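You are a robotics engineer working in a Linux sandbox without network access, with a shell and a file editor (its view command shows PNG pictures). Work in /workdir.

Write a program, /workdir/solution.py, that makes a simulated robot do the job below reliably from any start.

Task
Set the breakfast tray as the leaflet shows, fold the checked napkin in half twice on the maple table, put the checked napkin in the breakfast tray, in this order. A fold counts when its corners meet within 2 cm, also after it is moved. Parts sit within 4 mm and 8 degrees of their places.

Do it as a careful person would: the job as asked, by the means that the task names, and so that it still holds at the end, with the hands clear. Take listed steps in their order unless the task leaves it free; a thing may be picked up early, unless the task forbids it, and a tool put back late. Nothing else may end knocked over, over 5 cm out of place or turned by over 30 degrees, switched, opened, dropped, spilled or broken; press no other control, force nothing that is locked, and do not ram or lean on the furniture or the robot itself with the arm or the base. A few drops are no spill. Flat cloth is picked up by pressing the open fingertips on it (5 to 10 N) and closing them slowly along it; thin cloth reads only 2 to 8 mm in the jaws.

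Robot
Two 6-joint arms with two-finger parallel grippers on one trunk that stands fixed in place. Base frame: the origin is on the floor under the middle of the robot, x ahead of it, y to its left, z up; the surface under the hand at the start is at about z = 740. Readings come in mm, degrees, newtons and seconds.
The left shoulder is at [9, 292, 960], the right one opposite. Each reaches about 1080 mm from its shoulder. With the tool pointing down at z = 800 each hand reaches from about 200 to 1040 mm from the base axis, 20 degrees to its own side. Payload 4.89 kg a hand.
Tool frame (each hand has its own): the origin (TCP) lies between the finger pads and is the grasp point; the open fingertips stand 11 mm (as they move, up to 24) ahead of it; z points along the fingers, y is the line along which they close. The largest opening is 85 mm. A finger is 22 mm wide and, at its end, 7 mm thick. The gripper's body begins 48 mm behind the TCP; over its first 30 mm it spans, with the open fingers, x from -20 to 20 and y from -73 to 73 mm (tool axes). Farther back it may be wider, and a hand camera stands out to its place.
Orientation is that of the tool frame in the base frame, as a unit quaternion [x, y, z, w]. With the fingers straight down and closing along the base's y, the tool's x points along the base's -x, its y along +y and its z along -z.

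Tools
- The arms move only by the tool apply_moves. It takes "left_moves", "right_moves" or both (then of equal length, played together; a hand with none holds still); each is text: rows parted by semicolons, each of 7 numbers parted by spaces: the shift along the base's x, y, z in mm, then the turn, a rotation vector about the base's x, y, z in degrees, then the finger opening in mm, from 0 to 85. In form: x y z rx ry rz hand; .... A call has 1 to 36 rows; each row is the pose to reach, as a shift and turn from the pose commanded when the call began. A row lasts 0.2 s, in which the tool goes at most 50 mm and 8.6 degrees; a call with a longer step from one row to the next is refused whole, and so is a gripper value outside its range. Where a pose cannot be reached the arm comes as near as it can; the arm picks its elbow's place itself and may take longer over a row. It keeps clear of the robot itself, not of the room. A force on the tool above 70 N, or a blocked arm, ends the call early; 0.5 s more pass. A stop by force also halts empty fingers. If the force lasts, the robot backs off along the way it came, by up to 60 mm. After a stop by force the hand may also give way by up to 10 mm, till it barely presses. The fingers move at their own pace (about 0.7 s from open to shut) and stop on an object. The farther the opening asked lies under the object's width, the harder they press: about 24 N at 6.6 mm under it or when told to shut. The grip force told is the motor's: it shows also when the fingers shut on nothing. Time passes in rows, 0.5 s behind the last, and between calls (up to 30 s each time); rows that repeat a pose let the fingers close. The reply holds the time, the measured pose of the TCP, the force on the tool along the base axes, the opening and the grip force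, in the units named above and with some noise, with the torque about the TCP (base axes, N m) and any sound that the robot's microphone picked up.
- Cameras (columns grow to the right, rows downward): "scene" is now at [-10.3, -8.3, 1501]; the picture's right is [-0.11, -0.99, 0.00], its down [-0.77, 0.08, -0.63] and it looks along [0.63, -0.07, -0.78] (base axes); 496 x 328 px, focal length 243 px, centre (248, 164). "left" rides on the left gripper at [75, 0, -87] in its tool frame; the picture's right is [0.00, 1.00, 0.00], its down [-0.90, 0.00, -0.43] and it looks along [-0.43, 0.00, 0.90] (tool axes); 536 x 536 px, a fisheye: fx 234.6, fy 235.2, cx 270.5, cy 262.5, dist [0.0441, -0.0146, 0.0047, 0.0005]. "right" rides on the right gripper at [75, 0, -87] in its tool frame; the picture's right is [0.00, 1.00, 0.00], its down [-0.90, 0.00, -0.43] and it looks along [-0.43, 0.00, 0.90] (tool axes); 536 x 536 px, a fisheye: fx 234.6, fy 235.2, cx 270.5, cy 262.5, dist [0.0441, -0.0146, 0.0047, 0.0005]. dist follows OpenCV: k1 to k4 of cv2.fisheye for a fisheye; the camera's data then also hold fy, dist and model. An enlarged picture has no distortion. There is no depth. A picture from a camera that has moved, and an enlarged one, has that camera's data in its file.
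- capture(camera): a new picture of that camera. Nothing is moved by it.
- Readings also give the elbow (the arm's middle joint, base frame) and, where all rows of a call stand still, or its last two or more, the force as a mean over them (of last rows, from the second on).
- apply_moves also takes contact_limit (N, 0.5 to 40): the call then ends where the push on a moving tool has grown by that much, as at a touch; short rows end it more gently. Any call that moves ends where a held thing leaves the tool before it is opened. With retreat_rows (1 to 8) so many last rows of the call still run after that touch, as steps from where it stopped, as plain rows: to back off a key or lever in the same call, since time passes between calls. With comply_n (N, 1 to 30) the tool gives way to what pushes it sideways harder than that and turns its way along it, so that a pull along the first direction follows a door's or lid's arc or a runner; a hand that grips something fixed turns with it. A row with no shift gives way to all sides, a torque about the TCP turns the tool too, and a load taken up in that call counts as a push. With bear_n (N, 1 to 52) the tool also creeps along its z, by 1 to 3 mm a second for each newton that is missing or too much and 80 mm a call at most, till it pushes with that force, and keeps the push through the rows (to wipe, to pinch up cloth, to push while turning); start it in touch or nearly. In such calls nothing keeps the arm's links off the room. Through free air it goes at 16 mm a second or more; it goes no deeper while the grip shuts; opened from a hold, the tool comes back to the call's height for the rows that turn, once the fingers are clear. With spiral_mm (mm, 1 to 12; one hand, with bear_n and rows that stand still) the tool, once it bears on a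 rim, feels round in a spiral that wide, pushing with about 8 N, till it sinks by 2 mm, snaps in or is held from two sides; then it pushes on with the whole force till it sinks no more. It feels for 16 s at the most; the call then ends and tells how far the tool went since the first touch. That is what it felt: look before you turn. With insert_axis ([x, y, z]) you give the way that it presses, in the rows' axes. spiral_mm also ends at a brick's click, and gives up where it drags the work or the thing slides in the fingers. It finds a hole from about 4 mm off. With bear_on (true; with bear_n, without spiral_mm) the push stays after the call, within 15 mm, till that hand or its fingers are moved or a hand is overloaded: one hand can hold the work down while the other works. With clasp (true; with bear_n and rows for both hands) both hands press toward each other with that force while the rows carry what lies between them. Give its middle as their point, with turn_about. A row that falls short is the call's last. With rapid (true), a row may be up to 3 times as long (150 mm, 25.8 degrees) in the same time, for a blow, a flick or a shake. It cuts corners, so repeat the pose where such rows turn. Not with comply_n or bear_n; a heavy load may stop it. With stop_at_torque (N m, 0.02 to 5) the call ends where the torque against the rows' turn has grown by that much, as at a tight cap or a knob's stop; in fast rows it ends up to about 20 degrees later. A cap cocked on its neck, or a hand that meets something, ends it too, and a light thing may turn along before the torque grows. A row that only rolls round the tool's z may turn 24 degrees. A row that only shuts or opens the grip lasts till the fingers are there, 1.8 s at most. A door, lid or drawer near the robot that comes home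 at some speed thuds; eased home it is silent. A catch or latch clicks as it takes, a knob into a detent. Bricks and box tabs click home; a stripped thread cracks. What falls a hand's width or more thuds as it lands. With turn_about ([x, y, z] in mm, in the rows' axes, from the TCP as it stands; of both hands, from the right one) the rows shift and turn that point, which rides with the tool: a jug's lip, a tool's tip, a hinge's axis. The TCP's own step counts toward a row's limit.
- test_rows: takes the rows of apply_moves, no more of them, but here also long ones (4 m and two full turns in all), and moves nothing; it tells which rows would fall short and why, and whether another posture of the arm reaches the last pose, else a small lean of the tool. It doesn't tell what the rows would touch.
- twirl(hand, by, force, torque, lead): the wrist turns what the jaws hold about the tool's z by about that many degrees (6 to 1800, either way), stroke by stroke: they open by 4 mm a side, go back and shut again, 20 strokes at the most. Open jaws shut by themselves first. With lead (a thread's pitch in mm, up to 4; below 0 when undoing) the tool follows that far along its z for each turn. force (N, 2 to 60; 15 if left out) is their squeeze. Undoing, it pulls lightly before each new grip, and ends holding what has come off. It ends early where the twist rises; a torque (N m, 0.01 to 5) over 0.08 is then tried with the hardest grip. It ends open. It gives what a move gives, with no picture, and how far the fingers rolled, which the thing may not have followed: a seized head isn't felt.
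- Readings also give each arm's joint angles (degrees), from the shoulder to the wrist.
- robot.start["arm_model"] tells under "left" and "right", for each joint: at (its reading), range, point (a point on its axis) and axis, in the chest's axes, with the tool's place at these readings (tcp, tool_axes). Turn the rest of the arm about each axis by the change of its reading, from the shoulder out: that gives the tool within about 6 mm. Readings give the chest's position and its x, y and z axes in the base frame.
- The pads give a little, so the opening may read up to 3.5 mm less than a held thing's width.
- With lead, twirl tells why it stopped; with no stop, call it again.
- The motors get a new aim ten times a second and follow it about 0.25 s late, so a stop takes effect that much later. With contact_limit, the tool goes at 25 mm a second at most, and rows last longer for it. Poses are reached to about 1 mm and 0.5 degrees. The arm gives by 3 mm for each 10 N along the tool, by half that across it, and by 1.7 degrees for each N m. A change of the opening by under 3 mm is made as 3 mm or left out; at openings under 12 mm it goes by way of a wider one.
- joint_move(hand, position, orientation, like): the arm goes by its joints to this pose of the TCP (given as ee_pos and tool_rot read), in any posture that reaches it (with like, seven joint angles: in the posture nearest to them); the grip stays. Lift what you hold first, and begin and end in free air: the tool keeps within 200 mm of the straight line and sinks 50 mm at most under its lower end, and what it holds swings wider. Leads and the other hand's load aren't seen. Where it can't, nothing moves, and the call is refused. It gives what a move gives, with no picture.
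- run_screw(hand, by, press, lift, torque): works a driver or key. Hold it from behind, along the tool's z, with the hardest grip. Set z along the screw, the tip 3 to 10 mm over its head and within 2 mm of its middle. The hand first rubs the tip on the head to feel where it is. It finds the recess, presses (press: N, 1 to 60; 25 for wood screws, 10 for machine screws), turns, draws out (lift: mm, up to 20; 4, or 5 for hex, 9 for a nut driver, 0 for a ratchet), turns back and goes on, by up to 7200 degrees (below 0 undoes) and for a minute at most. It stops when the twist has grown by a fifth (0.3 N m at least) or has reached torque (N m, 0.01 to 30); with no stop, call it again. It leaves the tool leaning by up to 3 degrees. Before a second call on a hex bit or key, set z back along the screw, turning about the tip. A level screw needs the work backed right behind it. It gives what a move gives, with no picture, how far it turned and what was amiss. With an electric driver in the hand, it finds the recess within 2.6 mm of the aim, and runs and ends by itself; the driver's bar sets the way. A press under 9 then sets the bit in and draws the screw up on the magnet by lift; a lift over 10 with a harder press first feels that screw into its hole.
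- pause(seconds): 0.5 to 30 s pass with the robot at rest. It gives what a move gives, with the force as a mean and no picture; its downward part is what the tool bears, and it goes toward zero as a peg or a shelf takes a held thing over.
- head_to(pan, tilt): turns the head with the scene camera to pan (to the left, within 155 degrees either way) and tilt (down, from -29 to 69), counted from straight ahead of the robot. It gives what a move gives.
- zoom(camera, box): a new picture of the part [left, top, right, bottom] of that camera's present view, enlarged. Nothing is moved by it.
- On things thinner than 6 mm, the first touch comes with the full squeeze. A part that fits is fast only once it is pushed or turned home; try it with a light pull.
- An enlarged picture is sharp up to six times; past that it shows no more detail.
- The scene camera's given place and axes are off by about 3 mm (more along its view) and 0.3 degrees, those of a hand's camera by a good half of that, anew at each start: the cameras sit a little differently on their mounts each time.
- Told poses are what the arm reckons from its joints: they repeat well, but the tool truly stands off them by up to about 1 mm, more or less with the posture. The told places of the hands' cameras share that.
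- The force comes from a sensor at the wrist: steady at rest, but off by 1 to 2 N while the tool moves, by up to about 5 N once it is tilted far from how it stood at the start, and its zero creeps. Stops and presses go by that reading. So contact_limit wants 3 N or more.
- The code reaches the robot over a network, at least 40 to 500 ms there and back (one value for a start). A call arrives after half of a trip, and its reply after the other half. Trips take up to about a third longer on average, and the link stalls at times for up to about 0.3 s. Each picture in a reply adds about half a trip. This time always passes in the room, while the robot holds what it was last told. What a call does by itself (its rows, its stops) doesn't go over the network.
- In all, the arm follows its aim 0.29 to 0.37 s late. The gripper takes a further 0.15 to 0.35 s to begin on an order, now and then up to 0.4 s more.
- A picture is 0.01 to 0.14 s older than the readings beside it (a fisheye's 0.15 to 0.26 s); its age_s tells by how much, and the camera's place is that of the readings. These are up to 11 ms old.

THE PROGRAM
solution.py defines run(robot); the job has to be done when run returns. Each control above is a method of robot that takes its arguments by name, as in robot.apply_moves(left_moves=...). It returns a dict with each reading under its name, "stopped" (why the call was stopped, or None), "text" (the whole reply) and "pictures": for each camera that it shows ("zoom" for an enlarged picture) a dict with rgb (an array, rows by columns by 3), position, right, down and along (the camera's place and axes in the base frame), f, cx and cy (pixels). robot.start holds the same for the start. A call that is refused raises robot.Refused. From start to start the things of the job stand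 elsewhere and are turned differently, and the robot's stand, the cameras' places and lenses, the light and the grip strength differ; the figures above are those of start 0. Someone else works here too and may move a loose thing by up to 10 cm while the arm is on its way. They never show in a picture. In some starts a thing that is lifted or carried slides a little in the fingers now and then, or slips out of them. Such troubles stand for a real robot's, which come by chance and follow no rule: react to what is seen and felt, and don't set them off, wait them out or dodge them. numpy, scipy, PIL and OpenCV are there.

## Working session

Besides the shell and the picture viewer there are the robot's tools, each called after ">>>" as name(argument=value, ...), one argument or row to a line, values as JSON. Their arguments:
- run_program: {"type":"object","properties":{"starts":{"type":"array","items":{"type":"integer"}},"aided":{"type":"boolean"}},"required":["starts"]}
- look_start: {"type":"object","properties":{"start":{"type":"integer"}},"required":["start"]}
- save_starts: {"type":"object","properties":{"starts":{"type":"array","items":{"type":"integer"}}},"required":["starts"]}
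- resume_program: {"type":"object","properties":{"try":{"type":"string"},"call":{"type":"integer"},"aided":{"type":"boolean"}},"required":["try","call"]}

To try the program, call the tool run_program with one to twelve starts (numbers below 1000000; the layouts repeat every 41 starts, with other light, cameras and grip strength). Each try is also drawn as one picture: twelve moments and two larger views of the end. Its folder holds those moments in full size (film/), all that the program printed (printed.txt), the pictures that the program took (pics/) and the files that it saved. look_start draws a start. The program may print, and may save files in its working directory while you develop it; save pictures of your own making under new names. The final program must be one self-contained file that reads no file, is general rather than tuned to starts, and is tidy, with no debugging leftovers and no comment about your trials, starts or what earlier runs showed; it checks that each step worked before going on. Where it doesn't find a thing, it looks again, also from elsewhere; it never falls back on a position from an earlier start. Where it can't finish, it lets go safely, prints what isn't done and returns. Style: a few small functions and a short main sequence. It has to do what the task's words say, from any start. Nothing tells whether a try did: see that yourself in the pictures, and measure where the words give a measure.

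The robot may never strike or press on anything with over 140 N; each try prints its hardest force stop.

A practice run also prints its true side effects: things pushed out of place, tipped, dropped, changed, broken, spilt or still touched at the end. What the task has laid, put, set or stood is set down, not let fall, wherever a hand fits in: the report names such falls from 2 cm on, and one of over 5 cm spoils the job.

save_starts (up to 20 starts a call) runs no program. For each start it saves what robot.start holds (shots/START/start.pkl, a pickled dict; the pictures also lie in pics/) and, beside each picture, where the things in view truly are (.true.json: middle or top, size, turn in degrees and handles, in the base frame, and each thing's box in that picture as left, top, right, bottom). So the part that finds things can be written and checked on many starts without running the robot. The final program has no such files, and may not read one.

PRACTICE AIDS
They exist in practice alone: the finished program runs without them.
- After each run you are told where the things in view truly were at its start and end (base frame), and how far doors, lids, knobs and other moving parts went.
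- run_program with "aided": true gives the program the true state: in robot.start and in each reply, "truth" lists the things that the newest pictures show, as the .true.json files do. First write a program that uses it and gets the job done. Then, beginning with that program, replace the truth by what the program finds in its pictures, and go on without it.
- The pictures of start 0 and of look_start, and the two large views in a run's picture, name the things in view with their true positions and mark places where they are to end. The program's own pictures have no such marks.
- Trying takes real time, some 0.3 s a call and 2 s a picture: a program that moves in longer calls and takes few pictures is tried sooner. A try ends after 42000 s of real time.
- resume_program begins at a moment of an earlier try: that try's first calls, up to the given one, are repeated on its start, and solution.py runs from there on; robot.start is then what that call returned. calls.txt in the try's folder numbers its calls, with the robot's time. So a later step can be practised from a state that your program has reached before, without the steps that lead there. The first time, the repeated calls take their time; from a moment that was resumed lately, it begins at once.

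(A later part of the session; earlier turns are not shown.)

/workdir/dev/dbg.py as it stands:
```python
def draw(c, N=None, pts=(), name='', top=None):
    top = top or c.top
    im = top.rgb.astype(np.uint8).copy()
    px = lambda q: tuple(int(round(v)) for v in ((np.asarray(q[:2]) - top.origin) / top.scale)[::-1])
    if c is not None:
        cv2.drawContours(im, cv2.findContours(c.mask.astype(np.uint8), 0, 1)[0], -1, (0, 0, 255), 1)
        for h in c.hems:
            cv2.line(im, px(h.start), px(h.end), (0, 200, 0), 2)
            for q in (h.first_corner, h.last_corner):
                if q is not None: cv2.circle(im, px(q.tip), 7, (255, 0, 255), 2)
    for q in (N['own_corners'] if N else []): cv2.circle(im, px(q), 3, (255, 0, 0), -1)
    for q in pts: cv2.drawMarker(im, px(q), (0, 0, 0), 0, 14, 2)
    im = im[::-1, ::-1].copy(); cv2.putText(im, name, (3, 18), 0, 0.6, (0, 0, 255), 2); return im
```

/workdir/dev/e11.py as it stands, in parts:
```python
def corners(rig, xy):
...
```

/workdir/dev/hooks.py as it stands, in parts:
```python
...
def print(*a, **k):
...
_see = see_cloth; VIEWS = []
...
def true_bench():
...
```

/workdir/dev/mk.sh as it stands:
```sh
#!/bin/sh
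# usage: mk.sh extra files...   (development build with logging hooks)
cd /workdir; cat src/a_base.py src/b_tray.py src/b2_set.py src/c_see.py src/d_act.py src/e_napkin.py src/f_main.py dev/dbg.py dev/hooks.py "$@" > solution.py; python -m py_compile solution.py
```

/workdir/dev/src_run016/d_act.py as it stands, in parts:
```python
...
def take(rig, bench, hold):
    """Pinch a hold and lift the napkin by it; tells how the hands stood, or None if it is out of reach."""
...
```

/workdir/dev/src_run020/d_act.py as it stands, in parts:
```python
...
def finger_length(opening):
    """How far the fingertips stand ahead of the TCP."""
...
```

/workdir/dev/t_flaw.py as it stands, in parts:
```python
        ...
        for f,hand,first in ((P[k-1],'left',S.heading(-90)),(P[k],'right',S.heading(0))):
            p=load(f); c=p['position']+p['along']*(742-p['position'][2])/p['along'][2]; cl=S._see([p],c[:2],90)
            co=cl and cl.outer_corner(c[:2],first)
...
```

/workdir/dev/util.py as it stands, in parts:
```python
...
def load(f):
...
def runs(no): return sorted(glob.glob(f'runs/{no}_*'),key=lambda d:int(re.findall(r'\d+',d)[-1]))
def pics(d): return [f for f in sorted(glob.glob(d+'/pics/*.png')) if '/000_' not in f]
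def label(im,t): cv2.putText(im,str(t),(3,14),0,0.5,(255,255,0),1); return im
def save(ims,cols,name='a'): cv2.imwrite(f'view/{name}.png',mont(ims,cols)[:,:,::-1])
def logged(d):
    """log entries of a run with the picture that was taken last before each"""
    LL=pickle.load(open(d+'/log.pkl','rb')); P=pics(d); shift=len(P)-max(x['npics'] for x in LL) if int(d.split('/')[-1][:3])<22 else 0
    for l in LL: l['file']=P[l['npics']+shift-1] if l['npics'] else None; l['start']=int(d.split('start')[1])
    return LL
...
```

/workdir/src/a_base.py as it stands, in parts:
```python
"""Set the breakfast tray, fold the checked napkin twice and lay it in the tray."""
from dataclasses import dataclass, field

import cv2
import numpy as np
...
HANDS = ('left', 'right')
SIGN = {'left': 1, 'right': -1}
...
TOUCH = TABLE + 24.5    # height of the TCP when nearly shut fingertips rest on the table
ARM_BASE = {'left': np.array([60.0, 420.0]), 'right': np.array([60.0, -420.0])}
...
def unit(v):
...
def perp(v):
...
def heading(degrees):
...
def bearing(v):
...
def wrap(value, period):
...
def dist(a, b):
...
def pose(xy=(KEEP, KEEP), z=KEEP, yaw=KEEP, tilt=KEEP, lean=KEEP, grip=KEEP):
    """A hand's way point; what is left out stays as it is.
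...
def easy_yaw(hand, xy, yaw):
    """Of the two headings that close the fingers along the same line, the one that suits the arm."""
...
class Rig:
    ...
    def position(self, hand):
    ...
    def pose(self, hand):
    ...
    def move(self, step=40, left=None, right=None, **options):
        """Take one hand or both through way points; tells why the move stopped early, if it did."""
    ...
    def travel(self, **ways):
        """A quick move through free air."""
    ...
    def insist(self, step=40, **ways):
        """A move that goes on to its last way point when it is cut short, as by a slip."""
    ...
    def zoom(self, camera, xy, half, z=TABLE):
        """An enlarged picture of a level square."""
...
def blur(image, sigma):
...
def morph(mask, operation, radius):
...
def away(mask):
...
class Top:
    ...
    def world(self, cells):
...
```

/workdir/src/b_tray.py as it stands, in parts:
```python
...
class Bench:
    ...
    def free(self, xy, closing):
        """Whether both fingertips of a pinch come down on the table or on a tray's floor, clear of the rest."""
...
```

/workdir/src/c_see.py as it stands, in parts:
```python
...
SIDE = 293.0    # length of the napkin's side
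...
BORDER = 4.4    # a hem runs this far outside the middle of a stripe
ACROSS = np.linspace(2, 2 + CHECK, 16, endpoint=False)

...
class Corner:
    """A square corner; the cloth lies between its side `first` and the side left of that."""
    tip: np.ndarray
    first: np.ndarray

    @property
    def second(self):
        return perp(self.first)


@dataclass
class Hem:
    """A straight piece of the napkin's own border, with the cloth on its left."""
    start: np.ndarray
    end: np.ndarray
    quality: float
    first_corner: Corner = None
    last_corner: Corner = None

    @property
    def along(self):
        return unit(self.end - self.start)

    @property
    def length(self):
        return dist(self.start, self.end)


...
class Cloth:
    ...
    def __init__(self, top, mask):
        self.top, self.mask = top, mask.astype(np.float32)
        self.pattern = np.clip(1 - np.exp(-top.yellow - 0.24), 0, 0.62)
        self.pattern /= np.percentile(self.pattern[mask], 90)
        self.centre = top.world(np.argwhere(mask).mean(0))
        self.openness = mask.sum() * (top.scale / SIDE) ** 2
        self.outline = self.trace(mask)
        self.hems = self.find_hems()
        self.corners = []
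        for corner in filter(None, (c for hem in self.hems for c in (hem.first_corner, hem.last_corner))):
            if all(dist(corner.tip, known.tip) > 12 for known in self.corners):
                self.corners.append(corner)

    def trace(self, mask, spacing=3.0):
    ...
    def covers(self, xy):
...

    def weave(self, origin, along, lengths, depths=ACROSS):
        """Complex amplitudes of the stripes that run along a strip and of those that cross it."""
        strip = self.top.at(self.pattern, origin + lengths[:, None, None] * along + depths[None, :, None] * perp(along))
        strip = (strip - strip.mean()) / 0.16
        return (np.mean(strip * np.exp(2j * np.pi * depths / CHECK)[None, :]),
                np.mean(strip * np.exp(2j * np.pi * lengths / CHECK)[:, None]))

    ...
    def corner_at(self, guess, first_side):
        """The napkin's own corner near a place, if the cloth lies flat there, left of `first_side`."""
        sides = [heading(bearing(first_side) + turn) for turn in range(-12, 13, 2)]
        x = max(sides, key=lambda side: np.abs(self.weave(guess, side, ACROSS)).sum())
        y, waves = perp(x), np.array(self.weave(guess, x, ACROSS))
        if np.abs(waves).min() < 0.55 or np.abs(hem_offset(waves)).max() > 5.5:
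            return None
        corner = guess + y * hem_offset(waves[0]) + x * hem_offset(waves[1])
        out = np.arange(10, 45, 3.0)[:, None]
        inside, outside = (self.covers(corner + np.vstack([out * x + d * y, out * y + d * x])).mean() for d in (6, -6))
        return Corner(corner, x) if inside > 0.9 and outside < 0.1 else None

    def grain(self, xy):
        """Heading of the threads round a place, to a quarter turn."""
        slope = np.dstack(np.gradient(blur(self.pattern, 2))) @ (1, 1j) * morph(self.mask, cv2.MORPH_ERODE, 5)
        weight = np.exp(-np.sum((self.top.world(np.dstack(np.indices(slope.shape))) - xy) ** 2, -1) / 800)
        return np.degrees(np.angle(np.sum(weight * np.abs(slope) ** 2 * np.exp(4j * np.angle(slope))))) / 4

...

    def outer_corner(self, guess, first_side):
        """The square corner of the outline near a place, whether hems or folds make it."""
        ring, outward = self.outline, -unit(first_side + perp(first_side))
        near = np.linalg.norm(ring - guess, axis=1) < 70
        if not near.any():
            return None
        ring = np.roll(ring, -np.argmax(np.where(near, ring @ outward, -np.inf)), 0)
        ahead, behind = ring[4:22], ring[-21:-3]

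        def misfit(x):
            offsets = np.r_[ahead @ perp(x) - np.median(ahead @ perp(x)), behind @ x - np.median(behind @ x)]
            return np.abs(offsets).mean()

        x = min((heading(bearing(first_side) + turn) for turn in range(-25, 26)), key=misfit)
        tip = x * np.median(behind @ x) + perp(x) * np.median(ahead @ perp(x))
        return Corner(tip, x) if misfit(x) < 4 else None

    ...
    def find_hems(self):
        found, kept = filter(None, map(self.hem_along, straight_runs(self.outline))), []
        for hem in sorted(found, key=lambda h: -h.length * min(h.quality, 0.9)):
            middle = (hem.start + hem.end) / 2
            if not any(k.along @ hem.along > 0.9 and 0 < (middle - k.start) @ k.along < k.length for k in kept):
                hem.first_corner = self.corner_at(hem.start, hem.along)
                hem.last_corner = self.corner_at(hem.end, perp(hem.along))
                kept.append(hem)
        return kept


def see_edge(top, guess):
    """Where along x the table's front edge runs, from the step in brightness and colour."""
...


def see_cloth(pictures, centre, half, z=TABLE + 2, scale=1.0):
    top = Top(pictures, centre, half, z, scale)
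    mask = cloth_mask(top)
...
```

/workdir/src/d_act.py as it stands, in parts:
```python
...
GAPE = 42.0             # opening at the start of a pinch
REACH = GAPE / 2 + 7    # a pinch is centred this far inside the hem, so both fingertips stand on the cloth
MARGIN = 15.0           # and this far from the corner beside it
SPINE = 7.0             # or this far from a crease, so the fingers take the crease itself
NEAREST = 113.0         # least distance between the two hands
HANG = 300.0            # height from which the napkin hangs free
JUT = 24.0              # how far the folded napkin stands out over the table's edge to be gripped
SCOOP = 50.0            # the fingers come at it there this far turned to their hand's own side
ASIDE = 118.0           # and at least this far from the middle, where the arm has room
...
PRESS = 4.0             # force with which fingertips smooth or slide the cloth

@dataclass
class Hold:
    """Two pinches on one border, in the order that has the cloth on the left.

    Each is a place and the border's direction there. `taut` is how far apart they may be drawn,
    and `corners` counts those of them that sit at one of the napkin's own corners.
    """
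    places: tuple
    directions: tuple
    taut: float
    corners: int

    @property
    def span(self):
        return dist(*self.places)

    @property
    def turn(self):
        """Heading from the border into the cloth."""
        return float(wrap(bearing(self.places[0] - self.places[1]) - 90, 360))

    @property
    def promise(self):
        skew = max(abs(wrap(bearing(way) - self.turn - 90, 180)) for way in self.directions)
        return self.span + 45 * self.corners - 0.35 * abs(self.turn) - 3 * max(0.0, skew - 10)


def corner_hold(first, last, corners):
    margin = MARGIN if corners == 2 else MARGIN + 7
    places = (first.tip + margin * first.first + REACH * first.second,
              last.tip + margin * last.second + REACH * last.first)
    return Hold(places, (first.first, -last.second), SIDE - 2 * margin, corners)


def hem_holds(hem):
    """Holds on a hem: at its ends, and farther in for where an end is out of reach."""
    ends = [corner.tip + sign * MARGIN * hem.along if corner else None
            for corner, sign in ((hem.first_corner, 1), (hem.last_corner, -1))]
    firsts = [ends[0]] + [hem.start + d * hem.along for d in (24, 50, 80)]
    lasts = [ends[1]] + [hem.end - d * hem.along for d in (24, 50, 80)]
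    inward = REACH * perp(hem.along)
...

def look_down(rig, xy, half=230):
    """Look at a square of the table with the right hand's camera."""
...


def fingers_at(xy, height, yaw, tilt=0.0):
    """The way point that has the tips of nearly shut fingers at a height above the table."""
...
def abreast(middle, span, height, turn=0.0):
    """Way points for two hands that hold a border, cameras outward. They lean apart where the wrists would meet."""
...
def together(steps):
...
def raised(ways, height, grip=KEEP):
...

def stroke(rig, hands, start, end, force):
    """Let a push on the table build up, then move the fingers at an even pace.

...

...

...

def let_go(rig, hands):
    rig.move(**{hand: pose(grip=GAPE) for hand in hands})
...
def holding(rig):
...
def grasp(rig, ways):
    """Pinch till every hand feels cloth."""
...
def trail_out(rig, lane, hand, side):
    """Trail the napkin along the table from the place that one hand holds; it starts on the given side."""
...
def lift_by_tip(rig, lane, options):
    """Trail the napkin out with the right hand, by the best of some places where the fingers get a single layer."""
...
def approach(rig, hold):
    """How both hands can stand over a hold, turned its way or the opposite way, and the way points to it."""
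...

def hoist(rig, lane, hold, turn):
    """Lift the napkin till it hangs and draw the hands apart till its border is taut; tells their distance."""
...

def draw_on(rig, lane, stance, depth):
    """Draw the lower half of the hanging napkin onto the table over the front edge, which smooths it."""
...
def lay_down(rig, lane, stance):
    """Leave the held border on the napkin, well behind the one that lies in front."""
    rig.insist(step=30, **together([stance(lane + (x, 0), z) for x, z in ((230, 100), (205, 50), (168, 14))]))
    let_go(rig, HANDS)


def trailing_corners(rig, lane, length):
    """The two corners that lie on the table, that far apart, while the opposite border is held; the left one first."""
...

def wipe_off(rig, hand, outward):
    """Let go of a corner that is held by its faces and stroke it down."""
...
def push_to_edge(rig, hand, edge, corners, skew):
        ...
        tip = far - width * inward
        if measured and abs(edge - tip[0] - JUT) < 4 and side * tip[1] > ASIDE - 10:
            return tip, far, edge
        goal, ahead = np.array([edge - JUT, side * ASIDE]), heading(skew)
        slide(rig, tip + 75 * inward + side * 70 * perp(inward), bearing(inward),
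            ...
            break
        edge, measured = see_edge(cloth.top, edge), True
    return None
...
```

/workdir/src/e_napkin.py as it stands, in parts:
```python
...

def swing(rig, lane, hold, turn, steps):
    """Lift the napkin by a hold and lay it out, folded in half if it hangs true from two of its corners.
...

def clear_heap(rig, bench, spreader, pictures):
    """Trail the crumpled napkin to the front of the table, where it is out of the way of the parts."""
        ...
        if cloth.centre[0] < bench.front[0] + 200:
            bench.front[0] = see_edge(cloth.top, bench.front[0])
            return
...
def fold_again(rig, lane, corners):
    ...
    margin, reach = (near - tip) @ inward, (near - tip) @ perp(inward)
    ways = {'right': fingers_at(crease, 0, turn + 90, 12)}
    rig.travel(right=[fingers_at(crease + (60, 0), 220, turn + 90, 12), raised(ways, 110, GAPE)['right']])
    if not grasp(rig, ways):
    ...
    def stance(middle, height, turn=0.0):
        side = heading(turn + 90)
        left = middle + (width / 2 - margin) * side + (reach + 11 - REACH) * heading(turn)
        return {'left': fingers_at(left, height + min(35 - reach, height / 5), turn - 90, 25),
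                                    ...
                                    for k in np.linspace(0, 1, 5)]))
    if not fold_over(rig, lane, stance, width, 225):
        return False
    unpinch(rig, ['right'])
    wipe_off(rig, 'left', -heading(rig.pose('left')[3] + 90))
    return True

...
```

```bash
cd /workdir; python - <<'E'
s=open('dev/t_flaw.py').read()
s=s.replace("c=p['position']+p['along']*(742-p['position'][2])/p['along'][2];","ps=l['pose']; mid=(ps['left'][:2]+ps['right'][:2])/2; big=abs(ps['left'][1]-ps['right'][1])>200; c=np.array([mid[0]-(160 if big else 180),mid[1]+S.SIGN[hand]*(146 if big else 73)]);")
open('dev/t_flaw.py','w').write(s)
E
python dev/t_flaw.py 023 021 017
```

```text
s/023_start1 619 ['flaw 2.9 true 1 z 4', 'flaw 4.6 true 3 z 1']
s/023_start6 339 ['flaw 14.2 true 10 z 3', 'flaw 1.9 true 4 z 1']
/023_start12 438 ['flaw 3.1 true 8 z 5', 'flaw 7.0 true 4 z 1']
/023_start13 393 ['flaw 2.7 true 5 z 1', 'flaw 2.0 true 9 z 7']
/023_start13 478 ['flaw 2.8 true 4 z 1', 'flaw 3.0 true 147 z 1']
/023_start17 374 ['flaw 11.6 true 10 z 15', 'flaw 4.5 true 3 z 1']
/023_start18 449 ['flaw 3.1 true 2 z 1', 'flaw 4.1 true 4 z 1']
/023_start18 516 ['flaw 6.9 true 1 z 1', 'flaw 4.0 true 141 z 4']
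/023_start18 776 ['flaw 1.4 true 3 z 1', 'flaw 1.9 true 2 z 1']
/023_start20 294 ['flaw 10.8 true 132 z 101', 'none']
/023_start22 591 ['flaw 0.8 true 8 z 14', 'flaw 3.8 true 20 z 19']
/023_start23 399 ['flaw 4.3 true 2 z 1', 'flaw 1.4 true 5 z 4']
/023_start23 487 ['flaw 6.6 true 3 z 1', 'flaw 2.2 true 137 z 13']
/023_start25 282 ['flaw 1.0 true 130 z 90', 'none']
/023_start25 307 ['none', 'none']
/023_start25 482 ['flaw 19.3 true 37 z 16', 'flaw 1.5 true 2 z 1']
/021_start21 148 ['flaw 2.8 true 4 z 11', 'flaw 2.3 true 142 z 11']
s/017_start0 104 ['flaw 3.7 true 3 z 1', 'flaw 2.8 true 1 z 1']
s/017_start0 216 ['flaw 1.7 true 2 z 1', 'flaw 3.9 true 4 z 1']
s/017_start0 345 ['flaw 2.8 true 2 z 1', 'flaw 0.2 true 19 z 18']
s/017_start0 372 ['flaw 2.3 true 1 z 1', 'flaw 4.6 true 6 z 1']
s/017_start1 394 ['flaw 2.4 true 3 z 8', 'flaw 20.9 true 43 z 19']
s/017_start2 292 ['flaw 5.9 true 4 z 1', 'flaw 6.5 true 5 z 1']
s/017_start2 336 ['flaw 2.1 true 118 z 2', 'flaw 16.9 true 14 z 2']
s/017_start3 91 ['flaw 5.8 true 6 z 1', 'flaw 2.2 true 1 z 1']
s/017_start7 112 ['none', 'none']
s/017_start9 131 ['flaw 2.0 true 3 z 1', 'flaw 8.6 true 16 z 20']
s/017_start9 308 ['flaw 4.3 true 3 z 1', 'flaw 6.0 true 5 z 8']
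s/017_start9 345 ['flaw 7.1 true 113 z 1', 'flaw 13.3 true 13 z 2']
/017_start12 83 ['flaw 3.2 true 9 z 1', 'flaw 8.0 true 11 z 7']
/017_start12 110 ['flaw 2.7 true 8 z 1', 'flaw 2.3 true 3 z 1']
/017_start12 142 ['flaw 4.8 true 142 z 7', 'flaw 4.6 true 2 z 7']
/017_start21 77 ['flaw 2.2 true 1 z 1', 'flaw 4.1 true 1 z 1']
/017_start21 407 ['flaw 13.1 true 12 z 1', 'flaw 16.5 true 33 z 7']
/017_start24 337 ['flaw 2.4 true 5 z 7', 'flaw 1.9 true 3 z 1']
/017_start24 373 ['flaw 0.7 true 128 z 4', 'flaw 9.7 true 7 z 1']
/017_start28 373 ['flaw 4.2 true 2 z 6', 'flaw 8.3 true 13 z 14']
/017_start33 123 ['flaw 4.0 true 7 z 19', 'flaw 0.7 true 6 z 1']
/017_start33 152 ['flaw 1.8 true 3 z 1', 'flaw 1.9 true 1 z 1']
/017_start33 255 ['none', 'none']
```

```bash
cd /workdir; cp -r src /tmp/src_023; mkdir -p old; cp -r src old/src_023; python - <<'E'
p='src/c_see.py'; s=open(p).read()
a=s.index("    def grain(self, xy):"); b=s.index("    def outer_corner(")
s=s[:a]+'''    def find_corners(self):
        """The napkin's own corners: those seen as such, and those where two hems would meet."""
        found = [self.corner_at(*end) for hem in self.hems for end in ((hem.start, hem.along), (hem.end, perp(hem.along)))]
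        for before, after in permutations(self.hems, 2):
            if perp(before.along) @ after.along > 0.95:
                tip = before.end + before.along * np.linalg.solve(np.c_[before.along, after.along], after.start - before.end)[0]
                if max(dist(tip, before.end), dist(tip, after.start)) < 50:
                    found.append(Corner(tip, after.along, max(WHOLE, self.gap(tip))))
        kept = []
        for corner in filter(None, found):
            if all(dist(corner.tip, known.tip) > 20 for known in kept):
                kept.append(corner)
        return kept

'''+s[b:]
s=s.replace('''    """A square corner; the cloth lies between its side `first` and the side left of that."""
    tip: np.ndarray
    first: np.ndarray

    @property
    def second(self):
        return perp(self.first)
''','''    """A square corner; the cloth lies between its side `first` and the side left of that.

    `flaw` is how much of its tip is missing, as when it is curled.
    """
    tip: np.ndarray
    first: np.ndarray
    flaw: float = 0.0

    @property
    def second(self):
        return perp(self.first)

    @property
    def inward(self):
        return unit(self.first + self.second)
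''')
s=s.replace('''    quality: float
    first_corner: Corner = None
    last_corner: Corner = None
''','''    quality: float
''')
s=s.replace('''        self.corners = []
        for corner in filter(None, (c for hem in self.hems for c in (hem.first_corner, hem.last_corner))):
            if all(dist(corner.tip, known.tip) > 12 for known in self.corners):
                self.corners.append(corner)
''','''        self.corners = self.find_corners()
''')
s=s.replace('''    def weave(self, origin''','''    def gap(self, xy):
        return np.linalg.norm(self.outline - xy, axis=1).min()

    def weave(self, origin''')
s=s.replace("return Corner(corner, x) if inside > 0.9","return Corner(corner, x, self.gap(corner)) if inside > 0.9")
s=s.replace("return Corner(tip, x) if misfit(x) < 4","return Corner(tip, x, self.gap(tip)) if misfit(x) < 4")
s=s.replace('''                hem.first_corner = self.corner_at(hem.start, hem.along)
                hem.last_corner = self.corner_at(hem.end, perp(hem.along))
''','')
s=s.replace('''ACROSS = np''','''WHOLE = 7.5     # the tip of a corner that lies flat is nearer than this to the outline
ACROSS = np''')
a=s.index("def see_edge("); b=s.index("def see_cloth(")
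s=s[:a]+'''def see_edge(cloth, guess):
    """Where along x the table's front edge runs, from the step in brightness and colour beside the napkin."""
    top = cloth.top
    band = np.abs(top.origin[0] + np.arange(len(top.light)) * top.scale - guess) < 22
    bare = ~morph(cloth.mask, cv2.MORPH_DILATE, 12)[band].any(0) & top.seen[band].all(0)
    if not band.any() or bare.sum() * top.scale < 40:
        return guess
    step = sum(np.abs(np.median(np.gradient(image[:, bare], axis=0), axis=1)) for image in (top.light, top.red, top.yellow))
    return top.world((np.argmax(blur(step[:, None], 1)[:, 0] * band), 0))[0]


'''+s[b:]
open(p,'w').write(s)
p='src/a_base.py'; s=open(p).read()
s=s.replace("from dataclasses import dataclass, field\n","from dataclasses import dataclass, field\nfrom itertools import permutations\n")
open(p,'w').write(s)
p='dev/dbg.py'; s=open(p).read()
s=s.replace('''            for q in (h.first_corner, h.last_corner):
                if q is not None: cv2.circle(im, px(q.tip), 7, (255, 0, 255), 2)
''','''        for q in c.corners: cv2.circle(im, px(q.tip), 7, (255, 0, 255) if q.flaw < WHOLE else (0, 255, 255), 2)
''')
open(p,'w').write(s)
E
sh dev/mk.sh dev/traylog.py dev/clothlog.py dev/e17.py
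cat > dev/cache_views.py <<'E'
"""rebuild the Cloth of every look of some runs -> /tmp/views_NO.pkl (pictures, centre, half, truth)"""
import sys; sys.path.insert(0,'dev'); sys.path.insert(0,'.')
from util import *; import solution as S
def looks(no):
    for d in runs(no):
        if not os.path.exists(d+'/log.pkl'): continue
        P=pics(d); LL=logged(d); off=[l['offset'] for l in LL if 'offset' in l]
        for l in LL:
            if l['tag'] not in ('look','check'): continue
            k=P.index(l['file']); q=l['pose']['right']; half=(q[2]-740)/1.9
            if abs(q[0]-50)<0: continue
            yield d,l,[load(f) for f in P[k-3:k+1]],q[:2]-(50,0),round(half)
E
cat > dev/t_edge.py <<'E'
from cache_views import *
for d,l,P,xy,half in looks('023'):
    if l['tag']!='check' or l['t']<100: continue
    T=json.load(open(f"shots/{l['start']}/pics/000_scene.true.json"))['things']; e=[t for t in T if t['name']=='maple table' and 'top' in t][0]['top'][0]-400
    if abs(xy[0]-half-e)>150 or xy[0]-half>e-20: continue
    c=S._see(P,xy,half)
    if c: print(l['start'],round(l['t']),half,[round(S.see_edge(c,e+g)-e,1) for g in (0.3,-6.3,6.3)],end=' | ')
E
time python dev/t_edge.py
```

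```text
1 645 190 [np.float64(-0.3), np.float64(-0.3), np.float64(-0.3)] | 1 656 208 [np.float64(-0.4), np.float64(-0.4), np.float64(-0.4)] | 1 735 208 [np.float64(-0.6), np.float64(-0.6), np.float64(-0.6)] | 1 814 209 [np.float64(-0.3), np.float64(-0.3), np.float64(-0.3)] | 12 466 190 [np.float64(2.0), np.float64(2.0), np.float64(2.0)] | 12 478 208 [np.float64(2.1), np.float64(2.1), np.float64(2.1)] | 12 556 207 [np.float64(2.0), np.float64(2.0), np.float64(2.0)] | 12 635 207 [np.float64(2.1), np.float64(2.1), np.float64(2.1)] | 12 714 208 [np.float64(2.0), np.float64(2.0), np.float64(2.0)] | 12 794 207 [np.float64(2.0), np.float64(2.0), np.float64(2.0)] | 13 425 190 [np.float64(-0.2), np.float64(-0.2), np.float64(-0.2)] | 13 439 210 [np.float64(0.4), np.float64(0.4), np.float64(0.4)] | 13 498 135 [np.float64(-0.5), np.float64(-0.5), np.float64(-0.5)] | 13 521 134 [np.float64(-0.2), np.float64(-0.2), np.float64(-0.2)] | 13 534 134 [np.float64(-0.1), np.float64(-0.1), np.float64(-0.1)] | 13 546 134 [np.float64(-0.6), np.float64(-0.6), np.float64(-0.6)] | 13 559 135 [np.float64(-0.7), np.float64(-0.7), np.float64(-0.7)] | 13 572 135 [np.float64(-0.5), np.float64(-0.5), np.float64(-0.5)] | 13 576 150 [np.float64(-0.6), np.float64(-0.6), np.float64(-0.6)] | 13 598 134 [np.float64(-0.6), np.float64(-0.6), np.float64(-0.6)] | 13 611 135 [np.float64(-0.8), np.float64(-0.8), np.float64(-0.8)] | 13 615 150 [np.float64(-0.6), np.float64(-0.6), np.float64(-0.6)] | 17 403 190 [np.float64(2.1), np.float64(2.1), np.float64(2.1)] | 17 414 208 [np.float64(1.8), np.float64(1.8), np.float64(1.8)] | 17 498 208 [np.float64(1.3), np.float64(1.3), np.float64(1.3)] | 17 580 207 [np.float64(1.5), np.float64(1.5), np.float64(1.5)] | 17 662 207 [np.float64(1.3), np.float64(1.3), np.float64(2.3)]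 | 17 743 208 [np.float64(1.4), np.float64(1.4), np.float64(1.4)] | 17 824 208 [np.float64(1.2), np.float64(1.2), np.float64(1.2)] | 18 475 190 [np.float64(-0.5), np.float64(-1.5), np.float64(-0.5)] | 18 485 209 [np.float64(-0.7), np.float64(-0.7), np.float64(-0.7)] | 18 532 135 [np.float64(-1.1), np.float64(-0.1), np.float64(-1.1)] | 18 546 137 [np.float64(-1.4), np.float64(-1.4), np.float64(-1.4)] | 18 556 137 [np.float64(-0.4), np.float64(-0.4), np.float64(-0.4)] | 18 558 150 [np.float64(0.2), np.float64(0.2), np.float64(0.2)] | 18 801 190 [np.float64(-1.6), np.float64(-0.6), np.float64(-0.6)] | 18 812 210 [np.float64(-1.1), np.float64(-1.1), np.float64(-1.1)] | 23 428 190 [np.float64(-1.2), np.float64(-1.2), np.float64(-1.2)] | 23 441 209 [np.float64(-0.5), np.float64(-1.5), np.float64(-0.5)] | 23 504 135 [np.float64(-0.5), np.float64(-0.5), np.float64(-0.5)] | 23 523 134 [np.float64(-1.5), np.float64(-1.5), np.float64(-1.5)] | 23 534 134 [np.float64(-0.7), np.float64(-0.7), np.float64(-0.7)] | 25 508 190 [np.float64(-1.1), np.float64(-1.1), np.float64(-1.1)] | 25 518 208 [np.float64(0.4), np.float64(-0.6), np.float64(0.4)] | 25 587 190 [np.float64(-0.9), np.float64(-0.9), np.float64(-0.9)] | 25 596 208 [np.float64(-0.7), np.float64(-0.7), np.float64(-1.7)] | 25 667 190 [np.float64(-1.9), np.float64(-1.9), np.float64(-1.9)] | 25 677 208 [np.float64(-0.8), np.float64(-0.8), np.float64(-1.8)] | 25 745 208 [np.float64(-0.9), np.float64(-0.9), np.float64(-1.9)] | 25 816 190 [np.float64(-2.2), np.float64(-2.2), np.float64(-2.2)] | 25 825 207 [np.float64(-1.0), np.float64(-1.0), np.float64(-2.0)] | 
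real	0m24.596s
user	0m24.081s
sys	0m0.975s
```

```bash
cd /workdir; python - <<'E'
p='src/d_act.py'; s=open(p).read()
a=s.index("@dataclass\nclass Hold:"); b=s.index("def look_down(")
s=s[:a]+'''@dataclass
class Hold:
    """Two pinches on one border, in the order that has the cloth on the left.

    Each is a place and the border's direction there. `corners` holds, in the same order,
    the napkin's corner at each pinch, or None.
    """
    places: tuple
    directions: tuple
    corners: tuple
    merit: float

    @property
    def span(self):
        return dist(*self.places)

    @property
    def turn(self):
        """Heading from the border into the cloth."""
        return float(wrap(bearing(self.places[0] - self.places[1]) - 90, 360))

    @property
    def promise(self):
        skew = max(abs(wrap(bearing(way) - self.turn - 90, 180)) for way in self.directions)
        return self.merit - 0.2 * abs(self.turn) - skew - sum(corner.flaw for corner in self.corners if corner)

    def feasible(self, cloth, bench):
        return all(bench.free(place, perp(along)) and cloth.covers(place + np.outer((-10, 20), perp(along))).all()
                   for place, along in zip(self.places, self.directions))


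def grip_place(corner, along, inward):
    """Where a corner is pinched, by its side `along`."""
    return corner.tip + (MARGIN + 0.7 * max(0.0, corner.flaw - 5)) * along + REACH * inward


def side_holds(cloth):
    """Holds at both ends of a whole side."""
    return [Hold((grip_place(a, a.first, a.second), grip_place(b, b.second, b.first)), (a.first, -b.second), (a, b), 400)
            for a, b in permutations(cloth.corners, 2)
            if SIDE - 45 < dist(a.tip, b.tip) < SIDE + 12
            and min(unit(b.tip - a.tip) @ a.first, unit(a.tip - b.tip) @ b.second) > 0.92]


def corner_holds(cloth):
    """Holds at a corner, or else at the end of a hem, and at a place of the outline half a side away."""
    ends = [(corner, way, 200) for corner in cloth.corners for way in (1, -1)]
    for hem in cloth.hems if cloth.openness > 0.4 else ():
        ends += [(Corner(tip, first, 20), way, dist(tip, cloth.centre) - 100)
                 for tip, first, way in ((hem.start, hem.along, 1), (hem.end, perp(hem.along), -1)) if hem.length > 135]
    ring, found = cloth.outline, []
    tangents = np.roll(ring, -6, 0) - np.roll(ring, 6, 0)
    for corner, way, merit in ends:
        along, inward = (corner.first, corner.second)[::way]
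        offsets = (ring - corner.tip) @ (along + 1j * inward)
        angles, place = np.angle(offsets, deg=True), grip_place(corner, along, inward)
        for k in np.flatnonzero((-10 < angles) & (angles < 30) & (np.abs(np.abs(offsets) - 145) < 25))[::3]:
            border = unit(tangents[k])
            other = ring[k] + REACH * perp(border)
            if way * border @ along > 0.8 and 108 < dist(place, other) < 150:
                found.append(Hold((place, other)[::way], (way * along, border)[::way], (corner, None)[::way],
                                  merit - 2 * abs(angles[k]) - abs(dist(place, other) - 138) / 2))
    return found


def tips(cloth, bench):
    """Places to lift the napkin by with one hand: how promising each is, and the way into the cloth from it."""
    options = [(dist(c.tip, cloth.centre) + 110 - 4 * c.flaw, c.tip + 45 * c.inward, c.inward) for c in cloth.corners]
    ring = cloth.outline
    for tip, before, after in zip(ring[::3], np.roll(ring, 12, 0)[::3], np.roll(ring, -12, 0)[::3]):
        inward = perp(unit(after - before))
        if cloth.covers(tip + 45 * inward):
            options.append((dist(tip, cloth.centre) + ((before + after) - 2 * tip) @ inward - 50, tip + 30 * inward, inward))
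    return [(promise, spot, inward) for promise, spot, inward in options
            if bench.free(spot, inward) and dist(spot, ARM_BASE['right']) < 890]


'''+s[b:]
a=s.index("def stroke("); b=s.index("def let_go(")
s=s[:a]+'''def stroke(rig, drifts, start, end, force):
    """Let a push on the table build up, then move the fingers at an even pace.

    Each hand drifts by its vector for each millimetre of opening. The slight rocking keeps the rows at their normal length.
    """
    def row(hand, opening, rock):
        way = rig.pose(hand)
        return pose(way[:2] + drifts[hand] * (opening - start), way[2] + finger_length(opening) - finger_length(start),
                    way[3] + 0.6 * rock, grip=opening)

    openings = [start, start, *np.linspace(start, end, int(abs(end - start) / 5) + 1)]
    rig.move(bear_n=force, **{hand: [row(hand, gap, k % 2 == 0) for k, gap in enumerate(openings)] for hand in drifts})


def pinch(rig, ways, clearance, force):
    """Press open fingertips on the cloth and close them."""
    rig.move(**together([raised(ways, 45, GAPE), raised(ways, clearance)]))
    rig.move(contact_limit=4, **raised(ways, -13))
    stroke(rig, dict.fromkeys(ways, 0), GAPE, 0, force)


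def unpinch(rig, hands):
    """Undo a pinch: the fingertips press lightly and draw the ridge flat as they open."""
    rig.move(contact_limit=3, **{hand: pose(z=TOUCH - 8) for hand in hands})
    stroke(rig, dict.fromkeys(hands, 0), 0, GAPE, PRESS)
    rig.move(step=30, **{hand: pose(z=TOUCH + 70) for hand in hands})


def smooth(rig, corners):
    """Stroke curled corners flat: one finger of a hand pins the cloth, the other wipes out over the tip."""
    ways = {}
    for hand, corner in corners.items():
        spot = corner.tip + 52 * corner.inward
        ways[hand] = fingers_at(spot, 0, easy_yaw(hand, spot, bearing(corner.inward) + 90))
    rig.travel(**raised(ways, 70, 0))
    rig.move(**raised(ways, 14))
    rig.move(contact_limit=3, **raised(ways, -8))
    stroke(rig, {hand: -corner.inward / 2 for hand, corner in corners.items()}, 0, 56, PRESS)
    rig.move(step=30, **{hand: pose(z=TOUCH + 70) for hand in ways})


'''+s[b:]
a=s.index("def hoist("); b=s.index("def draw_on(")
s=s[:a]+'''def lay_sideways(rig, lane, hold, turn):
    """Trail the napkin along the front edge with the held corner in front, so that a whole side comes to lie there."""
    side = 1 if hold.corners[0] else -1
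    final = 85 * side * (1 if turn == hold.turn else -1)
    middle, depth = np.mean(hold.places, 0), lane[0] + 60 + hold.span / 2
    start, end = np.array([depth, side * 250]), np.array([depth, side * -170])
    rig.insist(**together([abreast(middle, hold.span, 250, turn)]
                          + [abreast(middle + k * (start - middle), hold.span, 350, turn + k * (final - turn))
                             for k in (0, 0.2, 0.4, 0.6, 0.8, 1, 1, 1)]))
    rig.insist(step=30, **abreast(end, hold.span, 10, final))
    unpinch(rig, holding(rig))


def hoist(rig, lane, hold, turn):
    """Lift the napkin by a side till it hangs and draw the hands apart till the side is taut; tells their distance."""
    start, end = np.mean(hold.places, 0), lane + (80, 0)
    taut = SIDE - sum(abs((place - corner.tip) @ way) for place, way, corner in zip(hold.places, hold.directions, hold.corners))
    span = taut if taut < hold.span + 10 else hold.span
    rig.insist(**together([abreast(start + k * (end - start), hold.span + k * (span - hold.span),
                                   130 + k * (HANG - 130), turn * (1 - k)) for k in np.linspace(0, 1, 5)]))
    if span < taut and len(holding(rig)) == 2:
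        if rig.move(step=2.5, contact_limit=4, **abreast(end, taut, HANG)):
            return dist(rig.position('left'), rig.position('right')) - 6
    return taut


'''+s[b:]
s=s.replace('''for x, z in ((230, 100), (205, 50), (168, 14))]))
    let_go(rig, HANDS)
''','''for x, z in ((230, 100), (205, 50), (168, 14))]))
    unpinch(rig, HANDS)
''')
a=s.index("def trailing_corners("); b=s.index("def wipe_off(")
s=s[:a]+'''def trailing_corners(rig, lane, length, flaw):
    """The two corners that lie on the table, that far apart, while the opposite border is held; the left one first."""
    tips = []
    for hand, first_side in (('left', heading(-90)), ('right', heading(0))):
        guess = lane + (50, SIGN[hand] * length / 2)
        cloth = see_cloth([rig.zoom(hand, guess, 90)], guess, 90)
        corner = cloth and cloth.outer_corner(guess, first_side)
        if not corner or corner.flaw > flaw:
            return None
        tips.append(corner.tip)
    return tips if abs(dist(*tips) - length) < 11 else None


def fold_over(rig, lane, stance, length, depth, flaw):
    """Lay out the hanging napkin and, if it lies true, bring the held corners down on the lying ones; tells where those are."""
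    draw_on(rig, lane, stance, depth)
    tips = len(holding(rig)) == 2 and trailing_corners(rig, lane, length, flaw)
    if not tips:
        return lay_down(rig, lane, stance)
    middle, turn = np.mean(tips, 0), bearing(tips[0] - tips[1]) - 90
    rig.insist(step=20, **together([stance(middle + x * heading(turn), z, turn)
                                    for x, z in ((120, 95), (60, 55), (REACH - 2, 25), (REACH - 2, 10))]))
    return {'left': Corner(tips[0], heading(turn - 90)), 'right': Corner(tips[1], heading(turn))}


'''+s[b:]
s=s.replace("see_edge(cloth.top, edge)","see_edge(cloth, edge)")
s=s.replace("SPINE = 7.0 ","SPINE = 8.0 ")
s=s.replace('''JUT = 24.0              # how far the folded napkin stands out over the table's edge to be gripped
''','''JUT = {'left': 24.0, 'right': 28.0}     # how far the folded napkin stands out over the table's edge to be gripped
''')
s=s.replace("abs(edge - tip[0] - JUT) < 4","abs(edge - tip[0] - JUT[hand]) < 4").replace("np.array([edge - JUT, side * ASIDE])","np.array([edge - JUT[hand], side * ASIDE])")
open(p,'w').write(s)

p='src/e_napkin.py'; s=open(p).read()
a=s.index("def swing("); b=s.index("def clear_heap(")
s=s[:a]+'''def take(rig, lane, hold, turn, steps):
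    """Pinch the napkin with both hands and lift it a little; tells whether both hold it."""
    rig.travel(**together(steps[:-1]))
    if grasp(rig, steps[-1]):
        rig.move(**raised(steps[-1], 130))
    if len(holding(rig)) < 2:
        rig.insist(**raised(steps[-1], 20))
        let_go(rig, HANDS)
    return len(holding(rig)) == 2


def swing(rig, lane, hold, turn, flaw):
    """Lay the napkin out from the side that is held, folded in half if it hangs true; tells whether it was folded."""
    span = hoist(rig, lane, hold, turn)

    def stance(middle, height, turn=0.0):
        return abreast(middle, span, height, turn)

    if len(holding(rig)) == 1:
        hand, = holding(rig)
        trail_out(rig, lane, hand, SIGN[hand] * (1 if turn == hold.turn else -1))
    elif turn != hold.turn or span < SIDE - 2 * MARGIN - 25 or max(corner.flaw for corner in hold.corners) > flaw:
        draw_on(rig, lane, stance, 230)
        lay_down(rig, lane, stance)
    elif corners := fold_over(rig, lane, stance, SIDE, 210, flaw):
        unpinch(rig, HANDS)
        smooth(rig, corners)
        return True
    return False


class Spreader:
    """Opens the napkin bit by bit till it can be folded, and changes its ways when they lead nowhere."""

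    def __init__(self, rig, bench):
        self.rig, self.bench, self.dice, self.history = rig, bench, np.random.default_rng(0), []

    def lately(self, *steps):
        return tuple(self.history[-len(steps):]) == steps

    def trail(self, cloth):
        chance = 40 + 70 * self.history[-4:].count('trail')
        options = [(promise + self.dice.uniform(0, chance), *rest) for promise, *rest in tips(cloth, self.bench)]
        self.history.append('trail')
        lift_by_tip(self.rig, self.bench.lane, options)

    def choose(self, cloth):
        """The most promising hold that both hands can reach, and how they get to it."""
        options = []
        if self.bench.tray.depth(cloth.centre) < 0 and not self.lately('miss', 'miss'):
            options += side_holds(cloth) * (self.history[-4:].count('swing') < 4)
            options += corner_holds(cloth) * (cloth.openness > 0.28 and not self.lately('lay', 'lay', 'lay'))
        options = [hold for hold in options if hold.feasible(cloth, self.bench)]
        options.sort(key=lambda hold: -hold.promise - self.dice.uniform(0, 15))
        while options:
            hold = options[0]
            if way_in := approach(self.rig, hold):
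                return hold, *way_in
            options = [other for other in options if dist(other.places, hold.places) > 40]
        return None

    def step(self, cloth):
        """Handle the napkin once; tells whether that folded it."""
        rig, lane, choice = self.rig, self.bench.lane, self.choose(cloth)
        if choice is None:
            self.trail(cloth)
            return False
        hold, turn, steps = choice
        curled = {hand: corner for hand, corner in zip(HANDS, hold.corners) if corner and corner.flaw >= WHOLE}
        if all(hold.corners) and curled and abs(hold.turn) < 45 and not self.lately('smooth'):
            self.history.append('smooth')
            smooth(rig, curled)
        elif not take(rig, lane, hold, turn, steps):
            self.history.append('miss')
        elif all(hold.corners):
            self.history.append('swing')
            return swing(rig, lane, hold, turn, WHOLE - 0.1 + max(0, self.history.count('swing') - 3))
        else:
            self.history.append('lay')
            lay_sideways(rig, lane, hold, turn)
        return False


'''+s[b:]
s=s.replace("def take(rig, lane, hold, turn, steps):","def take(rig, steps):").replace("take(rig, lane, hold, turn, steps)","take(rig, steps)")
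s=s.replace("see_edge(cloth.top, bench.front[0])","see_edge(cloth, bench.front[0])")
s=s.replace("""    ways = {'right': fingers_at(crease, 0, turn + 90, 12)}
    rig.travel(right=[fingers_at(crease + (60, 0), 220, turn + 90, 12), raised""","""    ways = {'right': fingers_at(crease, 0, turn + 90)}
    rig.travel(right=[fingers_at(crease + (60, 0), 220, turn + 90), raised""")
s=s.replace("(reach + 11 - REACH) * heading(turn)","(reach + 14 - REACH) * heading(turn)")
s=s.replace("""    if not fold_over(rig, lane, stance, width, 225):
        return False
    unpinch(rig, ['right'])
    wipe_off(rig, 'left', -heading(rig.pose('left')[3] + 90))
""","""    if not fold_over(rig, lane, stance, width, 225, 13):
        return False
    unpinch(rig, ['right'])
    wipe_off(rig, 'left', -heading(rig.pose('left')[3] + 90))
""")
open(p,'w').write(s)
E
sh dev/mk.sh dev/traylog.py dev/clothlog.py dev/e17.py
cat > dev/t_choice.py <<'E'
from cache_views import *
# usage: t_choice.py RUN starts... : the hold that would be chosen in each look
ims=[]; from collections import Counter; cnt=Counter()
for d,l,P,xy,half in looks(sys.argv[1]):
    if l['tag']!='look' or str(l['start']) not in sys.argv[2:]: continue
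    S.TRUTH.clear()
    for t in json.load(open(f"shots/{l['start']}/pics/000_scene.true.json"))['things']: S.TRUTH[t['name']+('_top' if 'top' in t else '')]=t
    bench=S.true_bench(); c=S._see(P,xy,half)
    if not c or np.abs(c.outline-xy).max()>half-6: continue
    O=[h for h in S.side_holds(c)+S.corner_holds(c)*bool(c.openness>.28) if h.feasible(c,bench)]; h=max(O,key=lambda h:h.promise) if O else None
    kind='trail' if not h else 'side' if all(h.corners) else 'corner' if h.promise>95 else 'end'; cnt[kind]+=1
    im=S.draw(c,l['N'],h.places if h else (),'')[60:440]
    ims.append(label(cv2.resize(im,(250,190),interpolation=cv2.INTER_AREA),f"{l['start']} {kind} "+(f"{h.promise:.0f} t{h.turn:.0f} s{h.span:.0f}" if h else '')))
save(ims,7); print(cnt)
E
time python dev/t_choice.py 023 6 20 22 1 12 17
```

```text
Counter({'corner': 46, 'side': 27, 'trail': 17, 'end': 3})
real	0m35.447s
user	0m36.928s
sys	0m0.884s
```

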